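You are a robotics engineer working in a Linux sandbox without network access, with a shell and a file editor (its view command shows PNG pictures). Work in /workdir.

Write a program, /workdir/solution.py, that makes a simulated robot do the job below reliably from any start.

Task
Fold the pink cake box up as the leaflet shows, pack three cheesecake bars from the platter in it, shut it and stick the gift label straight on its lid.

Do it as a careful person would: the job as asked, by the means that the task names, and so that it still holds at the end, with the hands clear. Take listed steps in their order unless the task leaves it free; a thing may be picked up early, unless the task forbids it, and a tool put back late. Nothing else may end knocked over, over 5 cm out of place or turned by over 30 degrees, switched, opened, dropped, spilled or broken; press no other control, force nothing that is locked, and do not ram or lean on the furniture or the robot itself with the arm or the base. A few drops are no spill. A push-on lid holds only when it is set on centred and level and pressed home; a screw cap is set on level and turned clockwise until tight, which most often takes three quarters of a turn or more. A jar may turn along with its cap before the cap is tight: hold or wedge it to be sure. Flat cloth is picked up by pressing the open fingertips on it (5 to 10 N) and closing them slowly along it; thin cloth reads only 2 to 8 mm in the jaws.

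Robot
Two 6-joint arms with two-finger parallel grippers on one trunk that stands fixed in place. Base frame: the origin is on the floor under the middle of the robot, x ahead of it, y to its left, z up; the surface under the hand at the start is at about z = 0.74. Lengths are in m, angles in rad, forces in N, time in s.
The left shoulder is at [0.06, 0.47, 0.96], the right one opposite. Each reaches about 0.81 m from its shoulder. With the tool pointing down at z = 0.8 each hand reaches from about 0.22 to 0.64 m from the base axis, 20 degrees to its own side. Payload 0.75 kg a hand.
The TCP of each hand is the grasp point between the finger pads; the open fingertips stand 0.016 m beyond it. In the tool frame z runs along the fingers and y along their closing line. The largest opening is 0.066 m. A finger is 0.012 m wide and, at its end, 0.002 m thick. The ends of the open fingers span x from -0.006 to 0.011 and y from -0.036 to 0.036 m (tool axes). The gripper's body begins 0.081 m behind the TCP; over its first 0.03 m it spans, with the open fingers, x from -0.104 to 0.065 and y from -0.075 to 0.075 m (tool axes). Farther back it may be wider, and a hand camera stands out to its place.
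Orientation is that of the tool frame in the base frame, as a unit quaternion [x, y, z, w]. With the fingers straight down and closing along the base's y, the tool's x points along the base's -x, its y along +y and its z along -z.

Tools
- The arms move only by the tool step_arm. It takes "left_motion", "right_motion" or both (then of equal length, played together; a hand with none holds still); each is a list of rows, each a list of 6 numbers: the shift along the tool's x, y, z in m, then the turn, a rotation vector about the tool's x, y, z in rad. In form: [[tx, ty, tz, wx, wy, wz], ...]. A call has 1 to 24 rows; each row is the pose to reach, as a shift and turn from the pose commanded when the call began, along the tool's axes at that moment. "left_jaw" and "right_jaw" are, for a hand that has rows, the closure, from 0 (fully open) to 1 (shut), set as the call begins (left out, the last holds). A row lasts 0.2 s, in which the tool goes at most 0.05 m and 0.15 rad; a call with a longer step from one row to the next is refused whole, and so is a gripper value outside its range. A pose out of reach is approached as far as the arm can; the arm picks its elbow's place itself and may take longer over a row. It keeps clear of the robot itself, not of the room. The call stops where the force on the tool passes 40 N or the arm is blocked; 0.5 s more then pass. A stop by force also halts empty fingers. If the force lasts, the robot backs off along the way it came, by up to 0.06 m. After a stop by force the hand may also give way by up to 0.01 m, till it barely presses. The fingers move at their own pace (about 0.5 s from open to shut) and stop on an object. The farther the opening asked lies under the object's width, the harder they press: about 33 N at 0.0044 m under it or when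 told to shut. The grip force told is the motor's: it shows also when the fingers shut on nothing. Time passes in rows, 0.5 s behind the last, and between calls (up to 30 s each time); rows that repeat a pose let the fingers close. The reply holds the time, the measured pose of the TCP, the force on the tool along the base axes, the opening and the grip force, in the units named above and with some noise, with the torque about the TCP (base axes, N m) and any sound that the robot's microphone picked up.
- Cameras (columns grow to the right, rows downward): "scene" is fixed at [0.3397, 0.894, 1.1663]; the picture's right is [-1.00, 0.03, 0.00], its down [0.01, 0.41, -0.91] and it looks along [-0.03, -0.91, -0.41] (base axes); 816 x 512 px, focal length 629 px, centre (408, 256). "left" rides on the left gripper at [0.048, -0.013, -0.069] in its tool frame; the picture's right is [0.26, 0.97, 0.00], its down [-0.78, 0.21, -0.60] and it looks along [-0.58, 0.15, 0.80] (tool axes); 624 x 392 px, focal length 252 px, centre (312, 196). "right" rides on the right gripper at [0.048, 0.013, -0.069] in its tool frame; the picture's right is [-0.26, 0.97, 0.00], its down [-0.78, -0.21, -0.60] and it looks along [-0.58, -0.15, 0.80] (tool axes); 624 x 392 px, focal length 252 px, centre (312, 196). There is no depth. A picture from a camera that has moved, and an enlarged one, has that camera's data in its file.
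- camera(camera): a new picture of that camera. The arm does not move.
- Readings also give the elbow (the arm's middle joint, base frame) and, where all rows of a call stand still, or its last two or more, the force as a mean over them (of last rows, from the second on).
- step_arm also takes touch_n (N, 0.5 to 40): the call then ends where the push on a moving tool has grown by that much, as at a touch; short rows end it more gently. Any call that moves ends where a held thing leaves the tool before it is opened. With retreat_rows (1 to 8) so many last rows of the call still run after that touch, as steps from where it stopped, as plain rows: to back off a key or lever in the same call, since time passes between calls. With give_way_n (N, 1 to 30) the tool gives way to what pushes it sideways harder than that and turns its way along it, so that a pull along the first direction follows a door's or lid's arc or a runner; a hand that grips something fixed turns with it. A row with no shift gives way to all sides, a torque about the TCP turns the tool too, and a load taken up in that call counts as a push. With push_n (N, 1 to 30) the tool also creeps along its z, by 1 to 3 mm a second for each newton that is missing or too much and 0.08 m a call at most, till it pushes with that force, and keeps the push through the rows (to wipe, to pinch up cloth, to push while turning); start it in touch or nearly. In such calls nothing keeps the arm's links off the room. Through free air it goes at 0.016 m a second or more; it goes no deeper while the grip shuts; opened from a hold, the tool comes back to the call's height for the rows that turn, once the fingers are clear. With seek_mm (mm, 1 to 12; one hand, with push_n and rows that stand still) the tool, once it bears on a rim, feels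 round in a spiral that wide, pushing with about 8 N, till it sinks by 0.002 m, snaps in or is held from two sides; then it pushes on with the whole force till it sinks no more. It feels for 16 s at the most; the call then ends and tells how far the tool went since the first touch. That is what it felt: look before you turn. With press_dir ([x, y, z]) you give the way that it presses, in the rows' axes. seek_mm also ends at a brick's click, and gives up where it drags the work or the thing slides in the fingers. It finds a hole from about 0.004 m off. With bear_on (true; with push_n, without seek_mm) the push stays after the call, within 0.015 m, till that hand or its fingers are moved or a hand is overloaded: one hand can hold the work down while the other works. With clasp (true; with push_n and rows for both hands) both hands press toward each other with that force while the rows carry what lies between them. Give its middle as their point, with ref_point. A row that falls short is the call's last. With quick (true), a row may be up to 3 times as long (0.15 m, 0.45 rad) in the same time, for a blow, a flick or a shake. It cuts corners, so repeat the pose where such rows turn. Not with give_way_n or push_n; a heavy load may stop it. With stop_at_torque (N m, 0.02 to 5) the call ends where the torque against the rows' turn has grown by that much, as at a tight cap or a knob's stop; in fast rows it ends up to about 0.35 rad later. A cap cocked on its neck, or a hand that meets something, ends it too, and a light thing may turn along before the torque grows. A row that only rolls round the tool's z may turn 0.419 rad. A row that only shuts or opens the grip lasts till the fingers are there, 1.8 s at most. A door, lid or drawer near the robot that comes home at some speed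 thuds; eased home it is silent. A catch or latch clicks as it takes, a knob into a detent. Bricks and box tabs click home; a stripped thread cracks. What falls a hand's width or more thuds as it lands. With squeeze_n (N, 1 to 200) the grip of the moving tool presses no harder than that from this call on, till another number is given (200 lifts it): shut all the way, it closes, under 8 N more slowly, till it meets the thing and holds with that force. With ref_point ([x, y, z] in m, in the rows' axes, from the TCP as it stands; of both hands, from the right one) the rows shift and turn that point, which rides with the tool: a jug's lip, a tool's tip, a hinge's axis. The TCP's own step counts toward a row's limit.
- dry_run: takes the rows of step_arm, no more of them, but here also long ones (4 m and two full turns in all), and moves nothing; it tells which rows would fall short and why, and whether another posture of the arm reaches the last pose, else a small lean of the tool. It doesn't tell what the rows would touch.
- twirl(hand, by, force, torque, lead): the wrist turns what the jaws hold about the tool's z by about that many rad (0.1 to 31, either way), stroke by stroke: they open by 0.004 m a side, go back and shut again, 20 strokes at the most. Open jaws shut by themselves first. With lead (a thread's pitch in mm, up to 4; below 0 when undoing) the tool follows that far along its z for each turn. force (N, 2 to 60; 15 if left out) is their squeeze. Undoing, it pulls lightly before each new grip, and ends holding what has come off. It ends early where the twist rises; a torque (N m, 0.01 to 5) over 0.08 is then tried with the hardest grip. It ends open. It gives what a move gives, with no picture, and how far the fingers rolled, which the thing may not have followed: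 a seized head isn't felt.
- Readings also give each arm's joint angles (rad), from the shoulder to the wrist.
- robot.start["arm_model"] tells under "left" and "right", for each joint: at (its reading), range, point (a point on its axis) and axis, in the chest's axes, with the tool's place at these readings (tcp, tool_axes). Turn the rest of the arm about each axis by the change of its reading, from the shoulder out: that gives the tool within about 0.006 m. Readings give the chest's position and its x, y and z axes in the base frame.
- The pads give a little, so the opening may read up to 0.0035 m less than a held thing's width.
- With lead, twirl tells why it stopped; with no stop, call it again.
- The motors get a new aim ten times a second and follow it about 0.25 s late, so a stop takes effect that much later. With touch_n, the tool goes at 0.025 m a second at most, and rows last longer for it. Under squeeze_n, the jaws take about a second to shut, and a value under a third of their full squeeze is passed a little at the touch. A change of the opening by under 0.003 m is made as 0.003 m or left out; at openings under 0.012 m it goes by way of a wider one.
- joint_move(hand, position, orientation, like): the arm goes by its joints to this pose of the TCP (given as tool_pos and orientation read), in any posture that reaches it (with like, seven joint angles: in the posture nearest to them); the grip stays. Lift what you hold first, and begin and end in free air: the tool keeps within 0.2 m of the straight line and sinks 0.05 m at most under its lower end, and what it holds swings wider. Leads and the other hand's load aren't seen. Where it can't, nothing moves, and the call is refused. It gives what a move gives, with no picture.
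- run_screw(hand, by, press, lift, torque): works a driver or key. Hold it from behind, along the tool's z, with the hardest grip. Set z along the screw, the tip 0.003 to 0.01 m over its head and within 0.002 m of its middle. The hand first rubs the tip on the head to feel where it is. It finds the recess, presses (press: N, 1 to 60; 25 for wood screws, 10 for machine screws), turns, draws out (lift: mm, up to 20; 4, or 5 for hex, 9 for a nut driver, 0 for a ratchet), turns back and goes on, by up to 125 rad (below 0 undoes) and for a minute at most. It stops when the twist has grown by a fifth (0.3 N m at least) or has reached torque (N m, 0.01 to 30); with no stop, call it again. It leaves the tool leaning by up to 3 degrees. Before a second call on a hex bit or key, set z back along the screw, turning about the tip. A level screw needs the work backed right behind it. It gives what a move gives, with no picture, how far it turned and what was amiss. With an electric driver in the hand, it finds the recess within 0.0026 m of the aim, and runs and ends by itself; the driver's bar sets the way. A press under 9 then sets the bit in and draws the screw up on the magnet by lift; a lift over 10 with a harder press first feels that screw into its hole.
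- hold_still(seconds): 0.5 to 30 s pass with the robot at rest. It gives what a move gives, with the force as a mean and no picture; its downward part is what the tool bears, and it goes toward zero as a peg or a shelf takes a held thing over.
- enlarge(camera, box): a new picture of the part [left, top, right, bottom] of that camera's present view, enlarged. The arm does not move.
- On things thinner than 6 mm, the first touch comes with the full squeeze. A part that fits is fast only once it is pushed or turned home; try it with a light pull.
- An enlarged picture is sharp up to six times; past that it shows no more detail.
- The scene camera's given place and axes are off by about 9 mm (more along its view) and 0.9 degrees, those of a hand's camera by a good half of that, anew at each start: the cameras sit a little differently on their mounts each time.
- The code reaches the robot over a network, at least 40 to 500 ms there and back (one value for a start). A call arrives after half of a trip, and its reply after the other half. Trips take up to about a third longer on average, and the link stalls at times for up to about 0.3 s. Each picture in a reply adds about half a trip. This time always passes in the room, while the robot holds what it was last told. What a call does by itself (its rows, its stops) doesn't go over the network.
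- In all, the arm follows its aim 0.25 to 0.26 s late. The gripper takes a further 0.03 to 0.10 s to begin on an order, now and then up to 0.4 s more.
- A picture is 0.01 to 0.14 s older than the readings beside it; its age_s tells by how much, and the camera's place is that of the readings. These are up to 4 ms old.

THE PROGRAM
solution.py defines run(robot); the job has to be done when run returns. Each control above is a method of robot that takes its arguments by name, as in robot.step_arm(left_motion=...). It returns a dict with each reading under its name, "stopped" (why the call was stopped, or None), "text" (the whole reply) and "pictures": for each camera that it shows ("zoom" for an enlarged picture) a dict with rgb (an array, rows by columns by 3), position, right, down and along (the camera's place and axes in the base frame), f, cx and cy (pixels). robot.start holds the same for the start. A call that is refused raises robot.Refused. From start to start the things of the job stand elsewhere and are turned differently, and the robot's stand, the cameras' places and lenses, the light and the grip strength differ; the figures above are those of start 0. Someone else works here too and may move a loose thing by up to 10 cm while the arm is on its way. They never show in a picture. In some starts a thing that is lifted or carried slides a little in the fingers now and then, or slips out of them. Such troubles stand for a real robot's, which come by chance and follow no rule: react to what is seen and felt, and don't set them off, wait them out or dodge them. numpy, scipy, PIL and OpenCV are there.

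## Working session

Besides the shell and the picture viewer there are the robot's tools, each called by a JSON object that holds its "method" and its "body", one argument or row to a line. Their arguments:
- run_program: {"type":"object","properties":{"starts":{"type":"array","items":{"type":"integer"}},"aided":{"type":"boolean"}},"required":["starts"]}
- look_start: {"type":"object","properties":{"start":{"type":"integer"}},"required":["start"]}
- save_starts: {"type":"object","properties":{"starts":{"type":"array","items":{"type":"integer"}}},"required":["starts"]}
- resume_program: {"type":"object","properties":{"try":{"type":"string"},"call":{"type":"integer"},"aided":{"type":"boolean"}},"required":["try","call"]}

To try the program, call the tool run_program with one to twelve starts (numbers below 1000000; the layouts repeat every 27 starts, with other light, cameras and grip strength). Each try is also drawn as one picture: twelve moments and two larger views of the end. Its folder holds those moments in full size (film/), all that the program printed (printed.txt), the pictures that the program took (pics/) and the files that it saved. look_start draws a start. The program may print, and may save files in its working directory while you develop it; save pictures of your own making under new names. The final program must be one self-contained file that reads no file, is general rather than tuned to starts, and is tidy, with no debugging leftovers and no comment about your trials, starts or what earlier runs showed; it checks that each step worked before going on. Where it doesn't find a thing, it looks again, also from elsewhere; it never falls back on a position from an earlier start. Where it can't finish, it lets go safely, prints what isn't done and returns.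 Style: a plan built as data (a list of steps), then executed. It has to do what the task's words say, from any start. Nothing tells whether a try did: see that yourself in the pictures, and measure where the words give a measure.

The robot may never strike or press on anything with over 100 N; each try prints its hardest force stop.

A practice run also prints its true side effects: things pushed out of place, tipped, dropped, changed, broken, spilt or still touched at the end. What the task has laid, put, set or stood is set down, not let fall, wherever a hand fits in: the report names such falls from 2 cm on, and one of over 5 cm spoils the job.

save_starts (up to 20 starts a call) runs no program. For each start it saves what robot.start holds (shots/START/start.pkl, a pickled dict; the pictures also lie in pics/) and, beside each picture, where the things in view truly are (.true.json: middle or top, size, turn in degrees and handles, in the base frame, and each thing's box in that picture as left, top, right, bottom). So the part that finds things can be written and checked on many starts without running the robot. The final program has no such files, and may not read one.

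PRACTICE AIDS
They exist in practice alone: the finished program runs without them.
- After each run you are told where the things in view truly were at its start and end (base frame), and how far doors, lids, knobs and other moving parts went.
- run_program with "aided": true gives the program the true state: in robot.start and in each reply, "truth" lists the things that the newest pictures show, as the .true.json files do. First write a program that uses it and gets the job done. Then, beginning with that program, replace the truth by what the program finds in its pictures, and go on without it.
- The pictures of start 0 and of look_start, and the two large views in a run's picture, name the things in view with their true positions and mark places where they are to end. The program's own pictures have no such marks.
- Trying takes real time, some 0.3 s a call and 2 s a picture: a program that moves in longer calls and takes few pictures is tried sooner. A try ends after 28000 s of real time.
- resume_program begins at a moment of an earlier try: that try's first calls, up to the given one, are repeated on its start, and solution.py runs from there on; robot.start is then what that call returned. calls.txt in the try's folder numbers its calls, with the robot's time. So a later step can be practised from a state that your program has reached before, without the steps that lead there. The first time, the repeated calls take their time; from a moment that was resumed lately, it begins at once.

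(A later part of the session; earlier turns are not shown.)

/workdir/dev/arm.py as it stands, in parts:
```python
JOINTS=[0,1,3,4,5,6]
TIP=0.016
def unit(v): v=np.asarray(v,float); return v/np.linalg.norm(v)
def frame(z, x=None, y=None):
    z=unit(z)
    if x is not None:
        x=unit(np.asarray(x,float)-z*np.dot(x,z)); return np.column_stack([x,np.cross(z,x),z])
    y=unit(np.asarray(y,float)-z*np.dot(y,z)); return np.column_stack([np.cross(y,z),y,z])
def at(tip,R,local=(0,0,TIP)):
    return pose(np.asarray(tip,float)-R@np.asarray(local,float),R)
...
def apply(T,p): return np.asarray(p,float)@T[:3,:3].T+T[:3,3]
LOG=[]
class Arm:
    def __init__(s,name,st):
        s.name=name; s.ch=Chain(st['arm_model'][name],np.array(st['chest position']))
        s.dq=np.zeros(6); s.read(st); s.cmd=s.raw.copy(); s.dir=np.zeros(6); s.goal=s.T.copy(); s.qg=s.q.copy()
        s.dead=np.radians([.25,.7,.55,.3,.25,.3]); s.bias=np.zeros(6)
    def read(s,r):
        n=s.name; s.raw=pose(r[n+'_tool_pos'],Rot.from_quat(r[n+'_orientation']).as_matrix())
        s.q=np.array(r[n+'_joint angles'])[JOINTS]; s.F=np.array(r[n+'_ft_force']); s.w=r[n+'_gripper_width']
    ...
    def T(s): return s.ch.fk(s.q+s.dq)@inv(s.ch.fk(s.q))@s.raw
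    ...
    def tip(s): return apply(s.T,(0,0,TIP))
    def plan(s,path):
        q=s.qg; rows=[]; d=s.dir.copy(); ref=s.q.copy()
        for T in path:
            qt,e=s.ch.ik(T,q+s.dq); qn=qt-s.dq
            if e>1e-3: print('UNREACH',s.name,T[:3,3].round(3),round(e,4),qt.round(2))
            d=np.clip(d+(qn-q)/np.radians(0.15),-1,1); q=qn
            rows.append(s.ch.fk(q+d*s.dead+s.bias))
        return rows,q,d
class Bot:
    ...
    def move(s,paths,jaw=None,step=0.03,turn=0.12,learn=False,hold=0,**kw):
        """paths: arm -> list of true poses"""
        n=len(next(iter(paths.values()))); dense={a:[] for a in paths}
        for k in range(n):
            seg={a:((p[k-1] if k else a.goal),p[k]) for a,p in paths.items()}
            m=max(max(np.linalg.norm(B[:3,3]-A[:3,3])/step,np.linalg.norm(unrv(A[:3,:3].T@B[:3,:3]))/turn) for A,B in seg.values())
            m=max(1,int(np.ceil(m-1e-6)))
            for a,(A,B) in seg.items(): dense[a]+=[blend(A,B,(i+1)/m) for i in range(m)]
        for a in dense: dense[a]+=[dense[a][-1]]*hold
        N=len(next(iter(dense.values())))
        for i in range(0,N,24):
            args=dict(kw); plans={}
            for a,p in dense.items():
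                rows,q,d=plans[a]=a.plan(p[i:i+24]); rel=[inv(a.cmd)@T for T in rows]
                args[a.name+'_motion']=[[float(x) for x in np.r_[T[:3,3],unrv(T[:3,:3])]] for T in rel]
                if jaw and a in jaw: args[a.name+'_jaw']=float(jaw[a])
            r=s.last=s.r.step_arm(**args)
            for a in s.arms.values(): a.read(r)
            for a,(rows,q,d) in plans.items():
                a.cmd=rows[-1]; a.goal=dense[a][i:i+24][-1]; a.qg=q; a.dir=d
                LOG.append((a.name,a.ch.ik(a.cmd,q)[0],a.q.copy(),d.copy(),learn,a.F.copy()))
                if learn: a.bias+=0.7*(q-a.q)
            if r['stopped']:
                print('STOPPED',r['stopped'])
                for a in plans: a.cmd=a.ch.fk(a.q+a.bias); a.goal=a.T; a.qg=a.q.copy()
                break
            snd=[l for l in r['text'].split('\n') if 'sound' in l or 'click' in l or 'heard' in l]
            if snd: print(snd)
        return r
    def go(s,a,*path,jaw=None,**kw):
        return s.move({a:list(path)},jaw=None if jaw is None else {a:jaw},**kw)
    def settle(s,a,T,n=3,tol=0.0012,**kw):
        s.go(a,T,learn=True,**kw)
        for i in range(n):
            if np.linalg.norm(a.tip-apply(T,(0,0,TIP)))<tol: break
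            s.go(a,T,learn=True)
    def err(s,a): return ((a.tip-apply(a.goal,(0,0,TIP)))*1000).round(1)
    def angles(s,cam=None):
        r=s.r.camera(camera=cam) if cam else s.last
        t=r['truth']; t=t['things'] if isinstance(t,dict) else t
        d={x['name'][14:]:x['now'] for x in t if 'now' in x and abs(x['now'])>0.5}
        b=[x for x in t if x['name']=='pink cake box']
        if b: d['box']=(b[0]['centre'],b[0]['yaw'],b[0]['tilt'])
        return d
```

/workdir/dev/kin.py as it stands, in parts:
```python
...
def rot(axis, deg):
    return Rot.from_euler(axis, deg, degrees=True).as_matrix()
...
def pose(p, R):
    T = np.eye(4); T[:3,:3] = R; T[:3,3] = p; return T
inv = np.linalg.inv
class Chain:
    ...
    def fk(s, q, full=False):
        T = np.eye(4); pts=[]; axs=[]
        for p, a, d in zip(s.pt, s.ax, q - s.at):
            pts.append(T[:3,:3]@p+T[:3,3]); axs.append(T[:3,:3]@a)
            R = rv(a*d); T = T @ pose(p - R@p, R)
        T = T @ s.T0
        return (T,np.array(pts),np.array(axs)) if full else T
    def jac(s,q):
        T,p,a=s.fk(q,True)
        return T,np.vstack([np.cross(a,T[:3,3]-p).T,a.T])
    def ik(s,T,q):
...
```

{"method": "run_program", "body": {
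  "starts": [5],
  "aided": true
}}

```text
start 5: the program ran to its end; ended at 140 s after 134 calls; force stops 1, the hardest at 40 N; side effects: none; picture: runs/007_start5/film.png
truly, at the start (base frame, m): pink cake box middle [0.286, 0.003, 0.741], turned -90.0 degrees; cheesecake bar middle [0.465, 0.371, 0.758], turned 20.0 degrees; pink cake box inside top [0.29, 0.003, 0.743], turned -90.0 degrees; cheesecake bar middle [0.493, 0.299, 0.758], turned 25.0 degrees; cheesecake bar middle [0.436, 0.444, 0.758], turned 24.0 degrees; gift label middle [0.562, -0.331, 0.815], turned -124.0 degrees; platter middle [0.465, 0.371, 0.743], turned 22.0 degrees; pink cake box right outer wall middle [0.287, -0.122, 0.741], turned to -0.0 degrees (shut 90.0, open 0.0); pink cake box right wall top middle [0.287, -0.157, 0.741], turned to 0.0 degrees (shut 90.0, open 0.0); pink cake box right front ear middle [0.2, -0.112, 0.741], turned to -0.0 degrees (shut 90.0, open 0.0); pink cake box front wall middle [0.199, 0.003, 0.741], turned to -0.0 degrees (shut 90.0, open 0.0); pink cake box right back ear middle [0.373, -0.111, 0.741], turned to 0.0 degrees (shut 90.0, open 0.0); pink cake box back wall middle [0.374, 0.004, 0.741], turned to -0.0 degrees (shut 90.0, open 0.0); pink cake box right inner wall middle [0.287, -0.191, 0.741], turned to 0.0 degrees (shut 90.0, open 0.0); pink cake box right lid wing middle [0.462, -0.101, 0.741], turned to 0.0 degrees (shut 90.0, open 0.0); pink cake box left outer wall middle [0.286, 0.128, 0.741], turned to -0.0 degrees (shut 90.0, open 0.0)
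truly, at the end (base frame, m): pink cake box middle [0.286, 0.002, 0.742], turned -90.0 degrees; cheesecake bar middle [0.465, 0.371, 0.758], turned 20.0 degrees; pink cake box inside top [0.29, 0.002, 0.743], turned -90.0 degrees; cheesecake bar middle [0.493, 0.299, 0.758], turned 25.0 degrees; cheesecake bar middle [0.436, 0.444, 0.758], turned 24.0 degrees; gift label middle [0.562, -0.331, 0.815], turned -124.0 degrees; pink cake box right outer wall middle [0.286, -0.123, 0.741], turned to -0.0 degrees (shut 90.0, open 0.0); pink cake box left outer wall middle [0.285, 0.127, 0.741], turned to -0.0 degrees (shut 90.0, open 0.0); pink cake box right wall top middle [0.286, -0.157, 0.742], turned to 0.8 degrees (shut 90.0, open 0.0); pink cake box left wall top middle [0.285, 0.162, 0.742], turned to 0.5 degrees (shut 90.0, open 0.0); pink cake box right back ear middle [0.373, -0.112, 0.742], turned to 0.0 degrees (shut 90.0, open 0.0); pink cake box right inner wall middle [0.286, -0.192, 0.742], turned to -0.0 degrees (shut 90.0, open 0.0); pink cake box left inner wall middle [0.285, 0.196, 0.742], turned to -0.0 degrees (shut 90.0, open 0.0); pink cake box left front ear middle [0.199, 0.117, 0.742], turned to 0.0 degrees (shut 90.0, open 0.0); pink cake box right front ear middle [0.199, -0.113, 0.742], turned to 0.0 degrees (shut 90.0, open 0.0); pink cake box back wall middle [0.374, 0.003, 0.742], turned to 0.0 degrees (shut 90.0, open 0.0)
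truly, parts that move: pink cake box right outer wall turns from 90 (shut) to 0 (open) degrees: -0 at the start, -0.1 to -0 on the way, -0 at the end; pink cake box right wall top turns from 90 (shut) to 0 (open) degrees: 0 at the start, 0 to 0.8 on the way, 0.8 at the end; pink cake box right front ear turns from 90 (shut) to 0 (open) degrees: -0 at the start, -0 to -0 on the way, 0 at the end; pink cake box front wall turns from 90 (shut) to 0 (open) degrees: -0 at the start, -0 to -0 on the way, -0 at the end; pink cake box right back ear turns from 90 (shut) to 0 (open) degrees: 0 at the start, 0 to 0 on the way, 0 at the end; pink cake box back wall turns from 90 (shut) to 0 (open) degrees: -0 at the start, -0 to -0 on the way, 0 at the end; pink cake box right inner wall turns from 90 (shut) to 0 (open) degrees: 0 at the start, 0 to 0 on the way, -0 at the end; pink cake box right lid wing turns from 90 (shut) to 0 (open) degrees: 0 at the start, 0 to 0 on the way, 0 at the end
time_s: 1.7
left_tool_pos: [0.3585, 0.2044, 0.9131]
left_orientation: [0.417, 0.905, -0.035, 0.074]
left_ft_force: [0.5, 0.3, 1.5]
left_ft_torque: [0.0, -0.01, 0.04]
left_gripper_width: 0.066
left_finger_force: 0.2
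left_joint angles: [0.714, 0.141, 0.0, 1.909, 0.033, 0.93, -0.169]
left_elbow: [0.1369, 0.404, 1.2492]
right_tool_pos: [0.2829, -0.0584, 1.0589]
right_orientation: [-0.003, 1.0, -0.009, -0.005]
right_ft_force: [0.7, 1.6, 1.1]
right_ft_torque: [-0.04, 0.0, -0.02]
right_gripper_width: 0.066
right_finger_force: 0.1
right_joint angles: [1.075, 0.417, 0.0, 0.991, 0.002, 1.754, 1.068]
right_elbow: [0.144, -0.315, 1.2098]
chest position: [0.0, 0.0001, 0.9602]
chest axes: [[1.0, 0.0, 0.0], [0.0, 1.0, 0.0], [0.0, 0.0, 1.0]]

stopped in row 1 (left hand): the force on the tool passed its limit at 40 N (the readings are from after the stop); the commanded pose is now the measured one
```

```bash
cd /workdir; cat > dev/fr3.py <<'EOF'
import sys; sys.path.insert(0,'dev')
from kin import *
import pickle
import matplotlib
EOF
python3 -c "import matplotlib" ; cat > dev/plot.py <<'EOF'
import numpy as np,cv2
def panel(series,w=600,h=200,title='',scatter=False):
    im=np.full((h,w,3),255,np.uint8); cols=[(200,0,0),(0,0,220),(0,150,0),(0,0,0),(200,0,200),(0,160,200)]
    xs=np.concatenate([s[0] for s in series]); ys=np.concatenate([s[1] for s in series]); x0,x1,y0,y1=xs.min(),xs.max()+1e-9,ys.min(),ys.max()+1e-9
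    f=lambda x,y:(int(35+(x-x0)/(x1-x0)*(w-45)),int(h-15-(y-y0)/(y1-y0)*(h-30)))
    if y0<0<y1: cv2.line(im,f(x0,0),f(x1,0),(190,190,190))
    if x0<0<x1: cv2.line(im,f(0,y0),f(0,y1),(190,190,190))
    for (x,y),c in zip(series,cols):
        p=[f(a,b) for a,b in zip(x,y)]
        if scatter:
            for q in p: cv2.circle(im,q,2,c,-1)
        else: cv2.polylines(im,[np.array(p)],False,c)
    cv2.putText(im,'%.2f'%y1,(0,20),0,.35,(0,0,0)); cv2.putText(im,'%.2f'%y0,(0,h-15),0,.35,(0,0,0)); cv2.putText(im,'%s  x %.2f..%.2f'%(title,x0,x1),(60,10),0,.4,(0,0,0))
    return im
def save(ps,cols): cv2.imwrite('/tmp/m.png',np.vstack([np.hstack(ps[i:i+cols]) for i in range(0,len(ps),cols)]))
EOF
cat > dev/fr3.py <<'EOF'
import sys; sys.path.insert(0,'dev')
from kin import *
from plot import *
import pickle
np.set_printoptions(precision=2,suppress=True,linewidth=200)
s,log=pickle.load(open('runs/007_start5/log.pkl','rb'))
I=[0,1,3,4,5,6]; ps=[]
def toolT(r,h): return pose(r[h+'_tool_pos'],Rot.from_quat(r[h+'_orientation']).as_matrix())
for h in('left','right'):
    ch=Chain(s['arm_model'][h],np.array(s['chest position']))
    Q=[];C=[];tags=[];Tq=[]
    for tag,old,new,r in log:
        q=np.array(r[h+'_joint angles'])[I]; Q.append(q); C.append(ch.ik(new[h],q)[0]); tags.append(tag); Tq.append(ch.jac(q)[1].T@np.r_[r[h+'_ft_force'],r[h+'_ft_torque']])
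    Q,C=np.degrees(Q),np.degrees(C); tags=np.array(tags); k=np.nonzero(tags=='walk')[0]; Tq=np.array(Tq)
    for j in range(6):
        ps.append(panel([(np.clip((Q[kk,j]-Q[kk-1,j]),-3,3),Q[kk,j]-C[kk,j]) for kk in(k[:30],k[30:60],k[60:])],300,220,h[0]+str(j),True))
    k=np.nonzero(tags=='hold')[0]; print('hold drift',np.abs(Q[k]-Q[k-1]).max(0))
    for i in np.nonzero(tags=='press')[0][:25]:
        if h=='right': print(((toolT(log[i][3],h)[:3,3]-log[i][2][h][:3,3])*1000).round(1),Q[i]-C[i],Tq[i],log[i][3][h+'_ft_force'])
save(ps,6)
EOF
python3 dev/fr3.py
```

```text
hold drift [0.11 0.11 0.23 0.29 0.23 0.11]
hold drift [0.11 0.11 0.29 0.17 0.17 0.17]
[-4.5 -6.1 -6.3] [-0.14  0.26  0.9  -0.16  0.07 -0.13] [-0.09  0.22  0.95 -0.06  0.61 -0.02] [-2.0, -1.8, 0.7]
[-3.  -4.8 -4.4] [-0.14  0.28  0.47 -0.16  0.14 -0.13] [-0.29 -0.34 -0.08 -0.11  0.07 -0.01] [0.2, -0.7, 0.9]
[-2.7 -4.4 -3.8] [-0.14  0.25  0.4  -0.16  0.24 -0.13] [ 0.11 -0.07  0.1  -0.03  0.11 -0.04] [-0.4, -0.1, 0.4]
[-2.1 -3.6 -3.5] [-0.14  0.25  0.39 -0.16  0.02 -0.13] [ 0.06 -0.47  0.05 -0.04  0.2  -0.05] [-0.7, -0.5, 1.5]
[-2.1 -3.7  0.1] [-0.14 -0.22  0.4  -0.16  0.54 -0.13] [-0.59 -2.93  0.16 -0.22  1.09 -0.02] [-3.2, -4.1, 9.0]
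[-1.8 -3.7  4.9] [-0.14 -0.87  0.42 -0.27  1.05 -0.13] [-0.52 -6.78 -0.39 -0.14  2.02  0.01] [-6.7, -6.4, 19.7]
[-1.6 -3.7  9.8] [-0.14 -1.52  0.46 -0.27  1.67 -0.13] [-0.72 -9.05 -0.42 -0.23  2.79 -0.01] [-9.1, -8.8, 26.5]
[-2.2 -3.7 15.2] [-0.14 -2.19  0.51 -0.16  2.5  -0.13] [ 0.13 -2.63 -0.68  0.08  0.41 -0.  ] [-1.7, -0.9, 6.8]
[-2.1 -3.6 20.2] [-0.14 -2.85  0.58 -0.27  2.99 -0.13] [ 0.11 -1.84  0.97  0.02  1.32 -0.01] [-4.8, -3.3, 7.1]
[-1.9 -3.6 25. ] [-0.14 -3.53  0.67 -0.27  3.47 -0.13] [-0.37 -4.68  0.63 -0.13  2.06 -0.  ] [-6.8, -6.1, 15.1]
[-2.1 -3.6 15.2] [-0.14 -2.3   0.51 -0.16  2.28 -0.13] [-0.23 -2.94 -0.6  -0.05  0.55  0.02] [-1.9, -2.0, 7.8]
[-3.  -4.3  8.8] [-0.14 -1.33  0.42 -0.16  1.85 -0.13] [ 0.21 -0.12 -1.1   0.08 -0.7   0.01] [2.4, 2.4, -1.3]
[-4.  -5.3  7.5] [-0.14 -1.19  0.39 -0.16  2.08 -0.13] [ 0.03  0.27 -0.12  0.   -0.19 -0.01] [0.6, 0.5, -1.0]
[-4.3 -5.5  7.5] [-0.14 -1.19  0.43 -0.16  2.11 -0.13] [-0.42  0.33 -0.05 -0.16 -0.18 -0.01] [1.1, -0.4, -1.1]
[-6.  -6.8  6.9] [-0.14 -1.23  0.73 -0.16  2.13 -0.13] [-0.01  0.52  0.46  0.01  0.1  -0.  ] [-0.5, -0.4, -1.0]
[ 1.  -6.3 11.1] [-0.51 -1.9  -0.1  -0.16  3.2  -0.63] [-0.34 -0.42 -0.95 -0.08 -0.42 -0.01] [2.0, 1.2, 0.2]
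[ 2.9 -3.1 19.3] [-0.51 -3.04  0.08  0.28  2.89 -1.15] [ 0.52 -0.63 -0.75  0.06 -0.3  -0.02] [-0.2, 1.6, 1.0]
[ 2.5 -3.4 18.9] [-0.51 -3.11  0.26  0.19  2.71 -1.07] [-0.02 -0.31 -0.32  0.03 -0.09  0.02] [0.3, 0.4, 0.6]
[ 2.7 -3.4 18.9] [-0.51 -3.1   0.3   0.25  2.67 -1.03] [-0.46 -0.54 -0.2  -0.05 -0.01  0.01] [0.6, -0.9, 1.4]
[ 2.5 -4.  18.5] [-0.51 -3.1   0.34  0.16  2.73 -0.94] [-0.17 -0.26  0.19 -0.02  0.15  0.  ] [-0.3, -1.0, 1.1]
[ 2.6 -3.5 18.1] [-0.51 -3.11  0.52  0.15  2.56 -0.99] [-0.23 -1.01 -0.83 -0.07 -0.27 -0.03] [1.0, 0.3, 2.0]
[ 2.4 -3.9 18.6] [-0.51 -3.23  0.6   0.21  2.72 -1.  ] [-0.   -0.24 -0.21 -0.01 -0.06 -0.01] [0.2, 0.2, 0.5]
[ 2.6 -3.8 20.4] [-0.51 -3.54  0.7   0.13  2.81 -0.87] [-0.41 -1.66  0.17 -0.07  0.34 -0.02] [-1.2, -3.1, 5.5]
[ 3.  -3.6 25. ] [-0.51 -4.25  0.81  0.25  3.35 -1.17] [-0.49 -5.45  0.23 -0.09  0.87 -0.03] [-5.0, -8.2, 17.5]
[ 3.3 -3.5 29.8] [-0.51 -4.96  0.94  0.34  3.82 -1.38] [-0.41 -8.81  1.21 -0.04  1.82  0.01] [-10.4, -14.6, 29.6]Traceback (most recent call last):
  File "<string>", line 1, in <module>
    import matplotlib
ModuleNotFoundError: No module named 'matplotlib'
```

View /tmp/m.png

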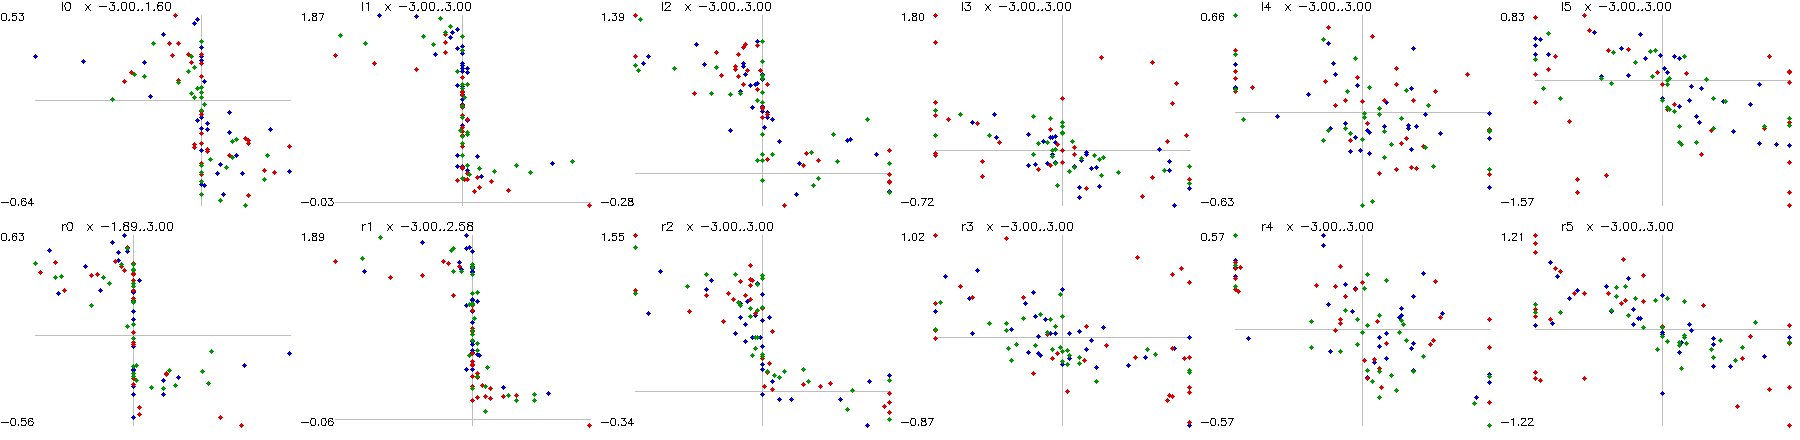

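```bash
cd /workdir; cat > dev/fr4.py <<'EOF'
import sys; sys.path.insert(0,'dev')
from kin import *
import pickle
np.set_printoptions(precision=2,suppress=True,linewidth=200)
I=[0,1,3,4,5,6]
s,log=pickle.load(open('runs/007_start5/log.pkl','rb'))
for h in('left','right'):
    ch=Chain(s['arm_model'][h],np.array(s['chest position']))
    Q=[];C=[];tags=[];G=[]
    for tag,old,new,r in log:
        q=np.array(r[h+'_joint angles'])[I]; Q.append(q); C.append(ch.ik(new[h],q)[0]); tags.append(tag)
    Q,C=np.array(Q),np.array(C); k=np.nonzero(np.array(tags)=='press')[0]
    for i in k[3:7]: print(h,np.degrees(Q[i]-C[i]-(Q[k[2]]-C[k[2]])),log[i][3][h+'_ft_force'],log[i][3][h+'_ft_torque'],ch.jac(Q[i])[1].T@np.r_[log[i][3][h+'_ft_force'],log[i][3][h+'_ft_torque']])
EOF
python3 dev/fr4.py
python3 - <<'EOF'
s=open('/workdir/dev/arm.py').read()
s=s.replace("TIP=0.016","TIP=np.array([0.004,0,0.016])\nSTIFF=np.array([43,265,227,10.2,60,10.4])").replace("local=(0,0,TIP)","local=TIP").replace("(0,0,TIP)","TIP")
s=s.replace("s.dead=np.radians([.25,.7,.55,.3,.25,.3]); s.bias=np.zeros(6)","s.dead=np.radians([.3,.62,.4,.12,.1,.3]); s.bias=np.zeros(6); s.push=np.zeros(3)")
s=s.replace("rows.append(s.ch.fk(q+d*s.dead+s.bias))","""F,J=s.ch.jac(q); Jt=J[:3]+np.cross(J[3:].T,F[:3,:3]@TIP).T
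            sag=np.array([0,1.8*J[2,1],1.5*J[2,2],0,0,0])*np.pi/180
            rows.append(s.ch.fk(q+d*s.dead+s.bias+sag+Jt.T@s.push/STIFF))""")
s=s.replace("for a in plans: a.cmd=a.ch.fk(a.q+a.bias); a.goal","for a in plans: a.cmd=a.raw.copy(); a.goal")
s=s.replace("    def go(s,a,","""    def sync(s,a):
        T=a.raw.copy(); r=s.r.joint_move(hand=a.name,position=T[:3,3].tolist(),orientation=Rot.from_matrix(T[:3,:3]).as_quat().tolist())
        a.cmd=T; a.read(r); a.goal=a.T; a.qg=a.q.copy()
    def go(s,a,""")
open('/workdir/dev/arm.py','w').write(s)
EOF
cat > dev/exp.py <<'EOF'
import pickle
def run(robot):
    b=Bot(robot); L,R=b.L,b.R
    R.dq=np.radians([1.01,-0.12,0.15,-2.37,-0.8,0.4]); L.dq=np.radians([0.44,-0.2,0.55,-0.21,-1.87,-1.38]); b.sync(L); b.sync(R)
    B=pose([0.2863,0.0033,0.74],rot('z',-89.8)); P=lambda x,y,z:apply(B,np.array([x,y,z])/1000); D=lambda *v:B[:3,:3]@np.array(v,float)
    def tool(az,tilt):  # tips lean toward box azimuth az
        h=D(np.cos(np.radians(az)),np.sin(np.radians(az)),0); t=np.radians(tilt)
        return frame(h*np.sin(t)-np.array([0,0,np.cos(t)]),x=-h*np.cos(t)-np.array([0,0,np.sin(t)]))
    RL=tool(0,15); RR=frame(D(-0.4,0,-1),y=D(-1,0,0))
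    b.move({L:[at(P(-60,0,120),RL)],R:[at(P(235,0,100),RR)]},jaw={L:0,R:1},learn=True); print(b.err(L),b.err(R))
    b.settle(L,at(P(-60,0,15),RL)); print(b.err(L),L.F)
    b.go(L,at(P(-60,0,5),RL)); print(b.err(L),L.F)
    L.push=np.array([0,0,-12.]); b.go(L,at(P(-60,0,4),RL)); print(b.err(L),L.F,b.angles('scene'))
    b.settle(R,at(P(235,0,15),RR)); print(b.err(R),R.F)
    for z in(7,3,0,-2): b.go(R,at(P(235,0,z),RR)); print(z,b.err(R),R.F)
    for x in(228,222,217): b.go(R,at(P(x,0,0),RR)); print(x,b.err(R),R.F,b.angles())
    r=118
    for a in(5,10,20,30):
        b.go(R,at(P(93+r*np.cos(np.radians(a)),0,r*np.sin(np.radians(a))),RR),step=0.005); print(a,b.err(R),R.F,b.angles())
    print(b.angles('scene'))
    pickle.dump(LOG,open('log.pkl','wb'))
EOF
cat dev/kin.py dev/arm.py dev/exp.py > solution.py
```

```text
left [-0.   -0.   -0.01  0.    0.01 -0.  ] [-0.8, 2.0, 4.9] [0.06, 0.08, 0.06] [-0.56 -1.7  -0.21 -0.13  0.49  0.06]
left [-0.   -0.64 -0.12  0.    0.64 -0.  ] [-4.6, 3.9, 11.5] [0.15, 0.15, 0.02] [-0.19 -3.68  0.17 -0.06  1.45  0.02]
left [-0.06 -1.29 -0.1   0.    1.21 -0.  ] [-8.2, 7.5, 21.7] [0.25, 0.27, 0.04] [-0.54 -7.05  0.17 -0.17  2.64  0.04]
left [-0.06 -1.89 -0.06  0.    1.83 -0.  ] [-12.0, 10.3, 28.7] [0.32, 0.31, 0.04] [-0.53 -9.12  0.66 -0.19  3.69  0.04]
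right [-0.   -0.   -0.01  0.   -0.22 -0.  ] [-0.7, -0.5, 1.5] [-0.03, 0.01, 0.05] [ 0.06 -0.47  0.05 -0.04  0.2  -0.05]
right [-0.   -0.47 -0.    0.    0.3  -0.  ] [-3.2, -4.1, 9.0] [-0.04, 0.05, 0.02] [-0.59 -2.93  0.16 -0.22  1.09 -0.02]
right [-0.   -1.12  0.02 -0.11  0.81 -0.  ] [-6.7, -6.4, 19.7] [-0.06, 0.13, -0.01] [-0.52 -6.78 -0.39 -0.14  2.02  0.01]
right [-0.   -1.77  0.06 -0.11  1.43 -0.  ] [-9.1, -8.8, 26.5] [-0.11, 0.19, 0.01] [-0.72 -9.05 -0.42 -0.23  2.79 -0.01]
```

{"method": "run_program", "body": {
  "starts": [5],
  "aided": true
}}

```text
start 5: the program ran to its end; ended at 27 s after 24 calls; force stops 1, the hardest at 44 N; side effects: cakebox is still touched; picture: runs/008_start5/film.png
truly, at the start (base frame, m): pink cake box middle [0.286, 0.003, 0.741], turned -90.0 degrees; cheesecake bar middle [0.465, 0.371, 0.758], turned 20.0 degrees; pink cake box inside top [0.29, 0.003, 0.743], turned -90.0 degrees; cheesecake bar middle [0.493, 0.299, 0.758], turned 25.0 degrees; cheesecake bar middle [0.436, 0.444, 0.758], turned 24.0 degrees; gift label middle [0.562, -0.331, 0.815], turned -124.0 degrees; platter middle [0.465, 0.371, 0.743], turned 22.0 degrees; pink cake box right outer wall middle [0.287, -0.122, 0.741], turned to -0.0 degrees (shut 90.0, open 0.0); pink cake box right wall top middle [0.287, -0.157, 0.741], turned to 0.0 degrees (shut 90.0, open 0.0); pink cake box right front ear middle [0.2, -0.112, 0.741], turned to -0.0 degrees (shut 90.0, open 0.0); pink cake box front wall middle [0.199, 0.003, 0.741], turned to -0.0 degrees (shut 90.0, open 0.0); pink cake box right back ear middle [0.373, -0.111, 0.741], turned to 0.0 degrees (shut 90.0, open 0.0); pink cake box back wall middle [0.374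, 0.004, 0.741], turned to -0.0 degrees (shut 90.0, open 0.0); pink cake box right inner wall middle [0.287, -0.191, 0.741], turned to 0.0 degrees (shut 90.0, open 0.0); pink cake box right lid wing middle [0.462, -0.101, 0.741], turned to 0.0 degrees (shut 90.0, open 0.0); pink cake box left outer wall middle [0.286, 0.128, 0.741], turned to -0.0 degrees (shut 90.0, open 0.0)
truly, at the end (base frame, m): pink cake box middle [0.292, 0.005, 0.741], turned -87.0 degrees; cheesecake bar middle [0.465, 0.371, 0.758], turned 20.0 degrees; pink cake box inside top [0.296, 0.005, 0.743], turned -87.0 degrees; cheesecake bar middle [0.493, 0.299, 0.758], turned 25.0 degrees; cheesecake bar middle [0.436, 0.444, 0.758], turned 24.0 degrees; gift label middle [0.562, -0.331, 0.815], turned -124.0 degrees; pink cake box left outer wall middle [0.285, 0.13, 0.742], turned to 0.0 degrees (shut 90.0, open 0.0); pink cake box right inner wall middle [0.303, -0.189, 0.742], turned to -0.0 degrees (shut 90.0, open 0.0); pink cake box right wall top middle [0.301, -0.155, 0.742], turned to -0.1 degrees (shut 90.0, open 0.0); pink cake box left front ear middle [0.199, 0.115, 0.742], turned to 0.1 degrees (shut 90.0, open 0.0); pink cake box left back ear middle [0.372, 0.124, 0.742], turned to 0.1 degrees (shut 90.0, open 0.0); pink cake box front wall middle [0.204, 0.0, 0.742], turned to 0.1 degrees (shut 90.0, open 0.0); pink cake box right outer wall middle [0.299, -0.12, 0.742], turned to 0.1 degrees (shut 90.0, open 0.0); pink cake box back wall middle [0.38, 0.01, 0.742], turned to 0.0 degrees (shut 90.0, open 0.0); pink cake box left inner wall middle [0.281, 0.199, 0.742], turned to -0.0 degrees (shut 90.0, open 0.0); pink cake box right front ear middle [0.212, -0.115, 0.742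], turned to -0.0 degrees (shut 90.0, open 0.0)
truly, parts that move: pink cake box right outer wall turns from 90 (shut) to 0 (open) degrees: -0 at the start, -0 to 0.1 on the way, 0.1 at the end; pink cake box right wall top turns from 90 (shut) to 0 (open) degrees: 0 at the start, -0.1 to 0 on the way, -0.1 at the end; pink cake box right front ear turns from 90 (shut) to 0 (open) degrees: -0 at the start, -0 to -0 on the way, -0 at the end; pink cake box front wall turns from 90 (shut) to 0 (open) degrees: -0 at the start, -0 to 0.1 on the way, 0.1 at the end; pink cake box right back ear turns from 90 (shut) to 0 (open) degrees: 0 at the start, 0 to 0 on the way, 0 at the end; pink cake box back wall turns from 90 (shut) to 0 (open) degrees: -0 at the start, -0 to -0 on the way, 0 at the end; pink cake box right inner wall turns from 90 (shut) to 0 (open) degrees: 0 at the start, 0 to 0 on the way, -0 at the end; pink cake box right lid wing turns from 90 (shut) to 0 (open) degrees: 0 at the start, 0 to 0 on the way, 0 at the end
[-1.6  0.7 -1.4] [-0.2 -0.3 -0.9]
[-1.4  1.9 -2.8] [-1.2  0.1  1.9]
[-1.2  2.   1.2] [-0.1  2.2  3.4]
[-0.3  1.3  1.9] [-2.3  1.  16.8] {'box': ([0.288, 0.002, 0.741], -90.0, 0)}
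[-0.  -0.8 -0.8] [0.  0.2 0.5]
7 [-1.  -0.5 -0.1] [-0.4  0.4  1.5]
3 [-2.3 -1.2 -1.6] [-1.4 -0.5  0.9]
0 [-2.3 -1.2  0.7] [-6.2 -8.  15.1]
-2 [-2.3 -1.2  2.7] [ -8.8 -11.8  22.6]
228 [-2.3 -7.9  0.8] [ -9.8 -17.5  23.4] {'box': ([0.288, 0.002, 0.741], -90.0, 0)}
STOPPED stopped in row 1 (right hand): the force on the tool passed its limit at 44 N (the readings are from after the stop); the commanded pose is now the measured one
222 [0. 0. 0.] [-0.3  1.   1.3] {'box': ([0.288, 0.002, 0.741], -90.0, 0)}
217 [  0.6 -12.1   1.6] [ -8.  -16.9  18.2] {'box': ([0.288, 0.002, 0.741], -90.0, 0)}
5 [ 2.3 -1.8  1.8] [ 1.2  0.  -1.3] {'box': ([0.292, 0.005, 0.741], -87.0, 0)}
10 [ 2.8 -1.2  2.4] [ 0.3 -0.3 -1.5] {'box': ([0.292, 0.005, 0.741], -87.0, 0)}
20 [ 1.6 -1.5  2.6] [-0.3  0.  -1.5] {'box': ([0.292, 0.005, 0.741], -87.0, 0)}
30 [ 2.2 -1.5  2.2] [ 0.1  0.  -2.4] {'box': ([0.292, 0.005, 0.741], -87.0, 0)}
{'box': ([0.292, 0.005, 0.741], -87.0, 0)}
```

```bash
cd /workdir; sed -i 's/10.2,60,10.4/10.2,100,10.4/' dev/arm.py; python3 - <<'EOF'
s=open('/workdir/dev/exp.py').read()
i=s.index("    b.settle(R,at(P(235,0,15)")
s=s[:i]+'''    B[:3,3]=[0.288,0.002,0.74]
    b.settle(R,at(P(231,0,10),RR)); print(b.err(R),R.F)
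    z=8
    while z>-4:
        z-=1.5; b.go(R,at(P(231,0,z),RR)); print(z,b.err(R),R.F)
        if R.F[2]>3.5: break
    z0=(R.tip[2]-0.74)*1000; z=z0+1
    for x in(229,227,225,223,221,219,217):
        b.go(R,at(P(x,0,z),RR)); print(x,z,b.err(R),R.F,b.angles())
        if R.F[2]>4: z+=0.7
    r=124
    for a in(3,6,10,20,30):
        b.go(R,at(P(93+r*np.cos(np.radians(a)),0,z+r*np.sin(np.radians(a))),RR),step=0.005); print(a,b.err(R),R.F,b.angles())
    print(b.angles('scene'))
    pickle.dump(LOG,open('log.pkl','wb'))
'''
open('/workdir/dev/exp.py','w').write(s)
EOF
cat dev/kin.py dev/arm.py dev/exp.py > solution.py
```

```text
(no output)
```

{"method": "run_program", "body": {
  "starts": [5],
  "aided": true
}}

```text
start 5: the program ran to its end; ended at 32 s after 30 calls; force stops 0; side effects: cakebox is still touched; picture: runs/009_start5/film.png
truly, at the start (base frame, m): pink cake box middle [0.286, 0.003, 0.741], turned -90.0 degrees; cheesecake bar middle [0.465, 0.371, 0.758], turned 20.0 degrees; pink cake box inside top [0.29, 0.003, 0.743], turned -90.0 degrees; cheesecake bar middle [0.493, 0.299, 0.758], turned 25.0 degrees; cheesecake bar middle [0.436, 0.444, 0.758], turned 24.0 degrees; gift label middle [0.562, -0.331, 0.815], turned -124.0 degrees; platter middle [0.465, 0.371, 0.743], turned 22.0 degrees; pink cake box right outer wall middle [0.287, -0.122, 0.741], turned to -0.0 degrees (shut 90.0, open 0.0); pink cake box right wall top middle [0.287, -0.157, 0.741], turned to 0.0 degrees (shut 90.0, open 0.0); pink cake box right front ear middle [0.2, -0.112, 0.741], turned to -0.0 degrees (shut 90.0, open 0.0); pink cake box front wall middle [0.199, 0.003, 0.741], turned to -0.0 degrees (shut 90.0, open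 0.0); pink cake box right back ear middle [0.373, -0.111, 0.741], turned to 0.0 degrees (shut 90.0, open 0.0); pink cake box back wall middle [0.374, 0.004, 0.741], turned to -0.0 degrees (shut 90.0, open 0.0); pink cake box right inner wall middle [0.287, -0.191, 0.741], turned to 0.0 degrees (shut 90.0, open 0.0); pink cake box right lid wing middle [0.462, -0.101, 0.741], turned to 0.0 degrees (shut 90.0, open 0.0); pink cake box left outer wall middle [0.286, 0.128, 0.741], turned to -0.0 degrees (shut 90.0, open 0.0)
truly, at the end (base frame, m): pink cake box middle [0.287, 0.004, 0.741], turned -89.0 degrees; cheesecake bar middle [0.465, 0.371, 0.758], turned 20.0 degrees; pink cake box inside top [0.291, 0.004, 0.743], turned -89.0 degrees; cheesecake bar middle [0.493, 0.299, 0.758], turned 25.0 degrees; cheesecake bar middle [0.436, 0.444, 0.758], turned 24.0 degrees; gift label middle [0.562, -0.331, 0.815], turned -124.0 degrees; pink cake box left outer wall middle [0.286, 0.129, 0.741], turned to 0.0 degrees (shut 90.0, open 0.0); pink cake box right inner wall middle [0.289, -0.19, 0.742], turned to 0.5 degrees (shut 90.0, open 0.0); pink cake box right wall top middle [0.289, -0.155, 0.742], turned to 0.3 degrees (shut 90.0, open 0.0); pink cake box left front ear middle [0.199, 0.118, 0.742], turned to 0.0 degrees (shut 90.0, open 0.0); pink cake box left back ear middle [0.372, 0.12, 0.741], turned to 0.0 degrees (shut 90.0, open 0.0); pink cake box front wall middle [0.199, 0.003, 0.742], turned to 0.0 degrees (shut 90.0, open 0.0); pink cake box back wall middle [0.375, 0.005, 0.742], turned to -0.0 degrees (shut 90.0, open 0.0); pink cake box right outer wall middle [0.288, -0.121, 0.742], turned to 0.0 degrees (shut 90.0, open 0.0); pink cake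 box left inner wall middle [0.285, 0.198, 0.742], turned to -0.0 degrees (shut 90.0, open 0.0); pink cake box right back ear middle [0.375, -0.11, 0.742], turned to -0.0 degrees (shut 90.0, open 0.0)
truly, parts that move: pink cake box right outer wall turns from 90 (shut) to 0 (open) degrees: -0 at the start, -0 to 2.3 on the way, 0 at the end; pink cake box right wall top turns from 90 (shut) to 0 (open) degrees: 0 at the start, 0 to 4 on the way, 0.3 at the end; pink cake box right front ear turns from 90 (shut) to 0 (open) degrees: -0 at the start, -0 to -0 on the way, -0 at the end; pink cake box front wall turns from 90 (shut) to 0 (open) degrees: -0 at the start, -0 to -0 on the way, 0 at the end; pink cake box right back ear turns from 90 (shut) to 0 (open) degrees: 0 at the start, 0 to 0 on the way, -0 at the end; pink cake box back wall turns from 90 (shut) to 0 (open) degrees: -0 at the start, -0 to -0 on the way, -0 at the end; pink cake box right inner wall turns from 90 (shut) to 0 (open) degrees: 0 at the start, 0 to 3.8 on the way, 0.5 at the end; pink cake box right lid wing turns from 90 (shut) to 0 (open) degrees: 0 at the start, 0 to 0 on the way, 0 at the end
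[-1.9  1.3 -1.9] [ 0.4 -1.2 -0.6]
[ 0.3  0.2 -2. ] [-0.4 -0.8  1.6]
[ 0.1 -1.4  2.3] [-0.4 -0.7  0.3]
[ 0.1 -0.9  2. ] [-1.5 -0.9 17.6] {'box': ([0.286, 0.003, 0.741], -90.0, 0)}
[ 0.8  0.2 -0.5] [0.8 0.1 1.2]
6.5 [ 0.2 -0.2 -0.1] [0.4 0.2 0. ]
5.0 [0.3 0.4 0.3] [ 0.4 -0.8  1.9]
3.5 [-0.4  0.3 -0.8] [-0.5 -1.   0.8]
2.0 [-0.4  0.2 -0.5] [ 0.7 -0.7  1.3]
0.5 [-0.4  0.   0.5] [-2.7 -6.6 11.2]
229 2.0374642762015496 [-1.1 -0.6 -0.6] [-0.2 -0.9 -1.2] {'box': ([0.286, 0.003, 0.741], -90.0, 0)}
227 2.0374642762015496 [-1.2 -1.3 -0.3] [-0.1  0.2  0.2] {'box': ([0.286, 0.003, 0.741], -90.0, 0)}
225 2.0374642762015496 [-1.1 -1.4 -0.9] [-2.5 -2.9  3.4] {'box': ([0.286, 0.003, 0.741], -90.0, 0)}
223 2.0374642762015496 [-1.1 -3.3 -1. ] [-2.7 -6.9  6.8] {'box': ([0.286, 0.003, 0.741], -90.0, 0)}
221 2.7374642762015498 [-1.  -5.2 -1.6] [-3.  -6.5  7.4] {'box': ([0.286, 0.003, 0.741], -90.0, 0)}
219 3.43746427620155 [-1.  -7.  -2.2] [-3.7 -8.3  7.8] {'box': ([0.286, 0.003, 0.741], -90.0, 0)}
217 4.13746427620155 [-0.4 -7.4 -2.5] [-1.3 -7.4  0.9] {'box': ([0.286, 0.004, 0.741], -90.0, 0)}
3 [ 1.2 -6.7 -2.5] [ 1.  -5.9 -2.3] {'right inner wall': 1.5, 'right wall top': 1.6, 'right outer wall': 1.4, 'box': ([0.287, 0.004, 0.741], -89.0, 0)}
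6 [ 1.3 -6.3 -1.8] [ 0.  -4.3 -1.1] {'right inner wall': 3.8, 'right wall top': 4.0, 'right outer wall': 2.3, 'box': ([0.287, 0.004, 0.741], -89.0, 0)}
10 [-1.7  0.7  0.1] [ 0.5 -0.3 -2.3] {'box': ([0.287, 0.004, 0.741], -89.0, 0)}
20 [-1.3 -0.4  0.3] [ 0.6 -0.6 -1.4] {'box': ([0.287, 0.004, 0.741], -89.0, 0)}
30 [-1.4 -0.4  0.1] [-0.1  0.  -1.7] {'box': ([0.287, 0.004, 0.741], -89.0, 0)}
{'box': ([0.287, 0.004, 0.741], -89.0, 0)}
```

```bash
cd /workdir; python3 - <<'EOF'
s=open('/workdir/dev/exp.py').read()
i=s.index("    B[:3,3]=[0.288")
s=s[:i]+'''    b.settle(R,at(P(229,0,8),RR)); print(b.err(R),R.F)
    z=6
    while z>-4:
        z-=1.5; b.go(R,at(P(229,0,z),RR))
        if R.F[2]>3.5: break
    z0=(R.tip[2]-0.74)*1000; z=z0+1.2
    b.go(R,at(P(222,0,z),RR),step=0.003); print(z,b.err(R),R.F)
    R.push=D(-6,0,0); b.go(R,at(P(224,0,z),RR),step=0.003); print(z,b.err(R),R.F)
    r=80
    for a in(5,10,15,20,30,40,50,60):
        t=np.radians(a); R.push=-6*D(np.cos(t),0,np.sin(t))
        b.go(R,at(P(224-r+r*np.cos(t),0,z+r*np.sin(t)),RR),step=0.005); print(a,b.err(R),R.F,b.angles())
    print(b.angles('scene'))
    R.push=np.zeros(3)
    b.go(R,at(P(250,0,80),RR)); print(b.angles())
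    for i in range(3): b.last=robot.hold_still(seconds=3); print(b.angles())
    pickle.dump(LOG,open('log.pkl','wb'))
'''
open('/workdir/dev/exp.py','w').write(s)
EOF
cat dev/kin.py dev/arm.py dev/exp.py > solution.py
```

```text
(no output)
```

{"method": "run_program", "body": {
  "starts": [5],
  "aided": true
}}

```text
start 5: the program ran to its end; ended at 40 s after 29 calls; force stops 0; side effects: cakebox is still touched; picture: runs/010_start5/film.png
truly, at the start (base frame, m): pink cake box middle [0.286, 0.003, 0.741], turned -90.0 degrees; cheesecake bar middle [0.465, 0.371, 0.758], turned 20.0 degrees; pink cake box inside top [0.29, 0.003, 0.743], turned -90.0 degrees; cheesecake bar middle [0.493, 0.299, 0.758], turned 25.0 degrees; cheesecake bar middle [0.436, 0.444, 0.758], turned 24.0 degrees; gift label middle [0.562, -0.331, 0.815], turned -124.0 degrees; platter middle [0.465, 0.371, 0.743], turned 22.0 degrees; pink cake box right outer wall middle [0.287, -0.122, 0.741], turned to -0.0 degrees (shut 90.0, open 0.0); pink cake box right wall top middle [0.287, -0.157, 0.741], turned to 0.0 degrees (shut 90.0, open 0.0); pink cake box right front ear middle [0.2, -0.112, 0.741], turned to -0.0 degrees (shut 90.0, open 0.0); pink cake box front wall middle [0.199, 0.003, 0.741], turned to -0.0 degrees (shut 90.0, open 0.0); pink cake box right back ear middle [0.373, -0.111, 0.741], turned to 0.0 degrees (shut 90.0, open 0.0); pink cake box back wall middle [0.374, 0.004, 0.741], turned to -0.0 degrees (shut 90.0, open 0.0); pink cake box right inner wall middle [0.287, -0.191, 0.741], turned to 0.0 degrees (shut 90.0, open 0.0); pink cake box right lid wing middle [0.462, -0.101, 0.741], turned to 0.0 degrees (shut 90.0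, open 0.0); pink cake box left outer wall middle [0.286, 0.128, 0.741], turned to -0.0 degrees (shut 90.0, open 0.0)
truly, at the end (base frame, m): pink cake box middle [0.287, 0.005, 0.741], turned -90.0 degrees; cheesecake bar middle [0.465, 0.371, 0.758], turned 20.0 degrees; pink cake box inside top [0.291, 0.005, 0.743], turned -90.0 degrees; cheesecake bar middle [0.493, 0.299, 0.758], turned 25.0 degrees; cheesecake bar middle [0.436, 0.444, 0.758], turned 24.0 degrees; gift label middle [0.562, -0.331, 0.815], turned -124.0 degrees; pink cake box left outer wall middle [0.286, 0.13, 0.741], turned to 0.0 degrees (shut 90.0, open 0.0); pink cake box left front ear middle [0.199, 0.119, 0.742], turned to 0.0 degrees (shut 90.0, open 0.0); pink cake box left back ear middle [0.373, 0.121, 0.741], turned to 0.0 degrees (shut 90.0, open 0.0); pink cake box front wall middle [0.199, 0.004, 0.742], turned to 0.0 degrees (shut 90.0, open 0.0); pink cake box back wall middle [0.375, 0.006, 0.742], turned to -0.0 degrees (shut 90.0, open 0.0); pink cake box right inner wall middle [0.289, -0.189, 0.742], turned to -0.2 degrees (shut 90.0, open 0.0); pink cake box right wall top middle [0.288, -0.155, 0.742], turned to -0.3 degrees (shut 90.0, open 0.0); pink cake box left inner wall middle [0.285, 0.199, 0.742], turned to -0.0 degrees (shut 90.0, open 0.0); pink cake box right outer wall middle [0.288, -0.12, 0.742], turned to 0.4 degrees (shut 90.0, open 0.0); pink cake box left lid wing middle [0.461, 0.112, 0.741], turned to 0.0 degrees (shut 90.0, open 0.0)
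truly, parts that move: pink cake box right outer wall turns from 90 (shut) to 0 (open) degrees: -0 at the start, -0 to 1.5 on the way, 0.4 at the end; pink cake box right wall top turns from 90 (shut) to 0 (open) degrees: 0 at the start, -0.3 to 6.5 on the way, -0.3 at the end; pink cake box right front ear turns from 90 (shut) to 0 (open) degrees: -0 at the start, -0 to -0 on the way, -0 at the end; pink cake box front wall turns from 90 (shut) to 0 (open) degrees: -0 at the start, -0 to -0 on the way, 0 at the end; pink cake box right back ear turns from 90 (shut) to 0 (open) degrees: 0 at the start, 0 to 0 on the way, 0 at the end; pink cake box back wall turns from 90 (shut) to 0 (open) degrees: -0 at the start, -0 to -0 on the way, -0 at the end; pink cake box right inner wall turns from 90 (shut) to 0 (open) degrees: 0 at the start, -0.2 to 6.8 on the way, -0.2 at the end; pink cake box right lid wing turns from 90 (shut) to 0 (open) degrees: 0 at the start, 0 to 0 on the way, 0 at the end
[-1.9  1.3 -1.9] [ 0.4 -1.2 -0.6]
[ 0.3  0.2 -2. ] [-0.4 -0.8  1.6]
[ 0.1 -1.4  2.3] [-0.4 -0.7  0.3]
[ 0.1 -0.9  2. ] [-1.5 -0.9 17.6] {'box': ([0.286, 0.003, 0.741], -90.0, 0)}
[-0.2 -1.1 -0.2] [-0.2 -0.6  0.9]
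2.3714128303051965 [-0.1 -7.2 -1.2] [ -6.3 -15.6  16.9]
2.3714128303051965 [ 1.7 -0.8 -0.5] [  2.  -10.5  -0.2]
5 [ 1.2 -0.3 -2.2] [  2.4 -11.1  -2.1] {'right inner wall': 1.0, 'right wall top': 1.1, 'right outer wall': 1.5, 'box': ([0.287, 0.005, 0.741], -90.0, 0)}
10 [ 1.3  0.2 -0.4] [ 1.7 -8.8  0.4] {'right inner wall': 6.8, 'right wall top': 6.5, 'box': ([0.287, 0.005, 0.741], -90.0, 0)}
15 [-5.7 11.2  2.8] [-0.1 -0.7 -2.3] {'box': ([0.287, 0.005, 0.741], -90.0, 0)}
20 [-5.8 11.9  1.7] [ 0.  -0.1 -2.4] {'box': ([0.287, 0.005, 0.741], -90.0, 0)}
30 [-6.2 10.4  0.7] [-0.1  0.2 -2.5] {'box': ([0.287, 0.005, 0.741], -90.0, 0)}
40 [-6.5 10.   0.4] [-0.1 -0.7 -1.2] {'box': ([0.287, 0.005, 0.741], -90.0, 0)}
50 [-6.9  6.6 -1.3] [ 0.4 -0.4 -1. ] {'box': ([0.287, 0.005, 0.741], -90.0, 0)}
60 [-6.9  5.  -1.2] [-0.4 -1.2 -1.5] {'box': ([0.287, 0.005, 0.741], -90.0, 0)}
{'box': ([0.287, 0.005, 0.741], -90.0, 0)}
{'box': ([0.287, 0.005, 0.741], -90.0, 0)}
{'box': ([0.287, 0.005, 0.741], -90.0, 0)}
{'box': ([0.287, 0.005, 0.741], -90.0, 0)}
{'box': ([0.287, 0.005, 0.741], -90.0, 0)}
```

```bash
cd /workdir; python3 - <<'EOF'
s=open('/workdir/dev/exp.py').read()
s=s.replace("RR=frame(D(-0.4,0,-1),y=D(-1,0,0))","RR=frame(D(-1,0,-1),y=D(-1,0,0)); lo=(0.004,-0.033,0.016)\n    A=lambda x,z: at(P(x,0,z),RR,lo)\n    tp=lambda: (apply(inv(B),apply(R.T,lo))*1000).round(1)")
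s=s.replace("R:[at(P(235,0,100),RR)]},jaw={L:0,R:1}","R:[A(235,100)]},jaw={L:0,R:0}")
i=s.index("    b.settle(R,at(P(229")
s=s[:i]+'''    b.settle(R,A(229,8)); print(b.err(R),R.F,R.q)
    z=6
    while z>-4:
        z-=1.5; b.go(R,A(229,z))
        if R.F[2]>3.5: break
    z0=tp()[2]; z=z0+1.2; print(tp())
    for x in(226,223,220):
        b.go(R,A(x,z),step=0.003); print(x,z,tp(),R.F,b.angles())
    for x,h in((219,2),(218,4),(217,6),(216,8),(214,10),(212,12),(208,14),(200,16),(190,18)):
        b.go(R,A(x,z+h),step=0.003); print(x,h,tp(),R.F,b.angles())
    print(b.angles('right'))
    pickle.dump(LOG,open('log.pkl','wb'))
'''
open('/workdir/dev/exp.py','w').write(s)
EOF
cat dev/kin.py dev/arm.py dev/exp.py > solution.py
```

```text
(no output)
```

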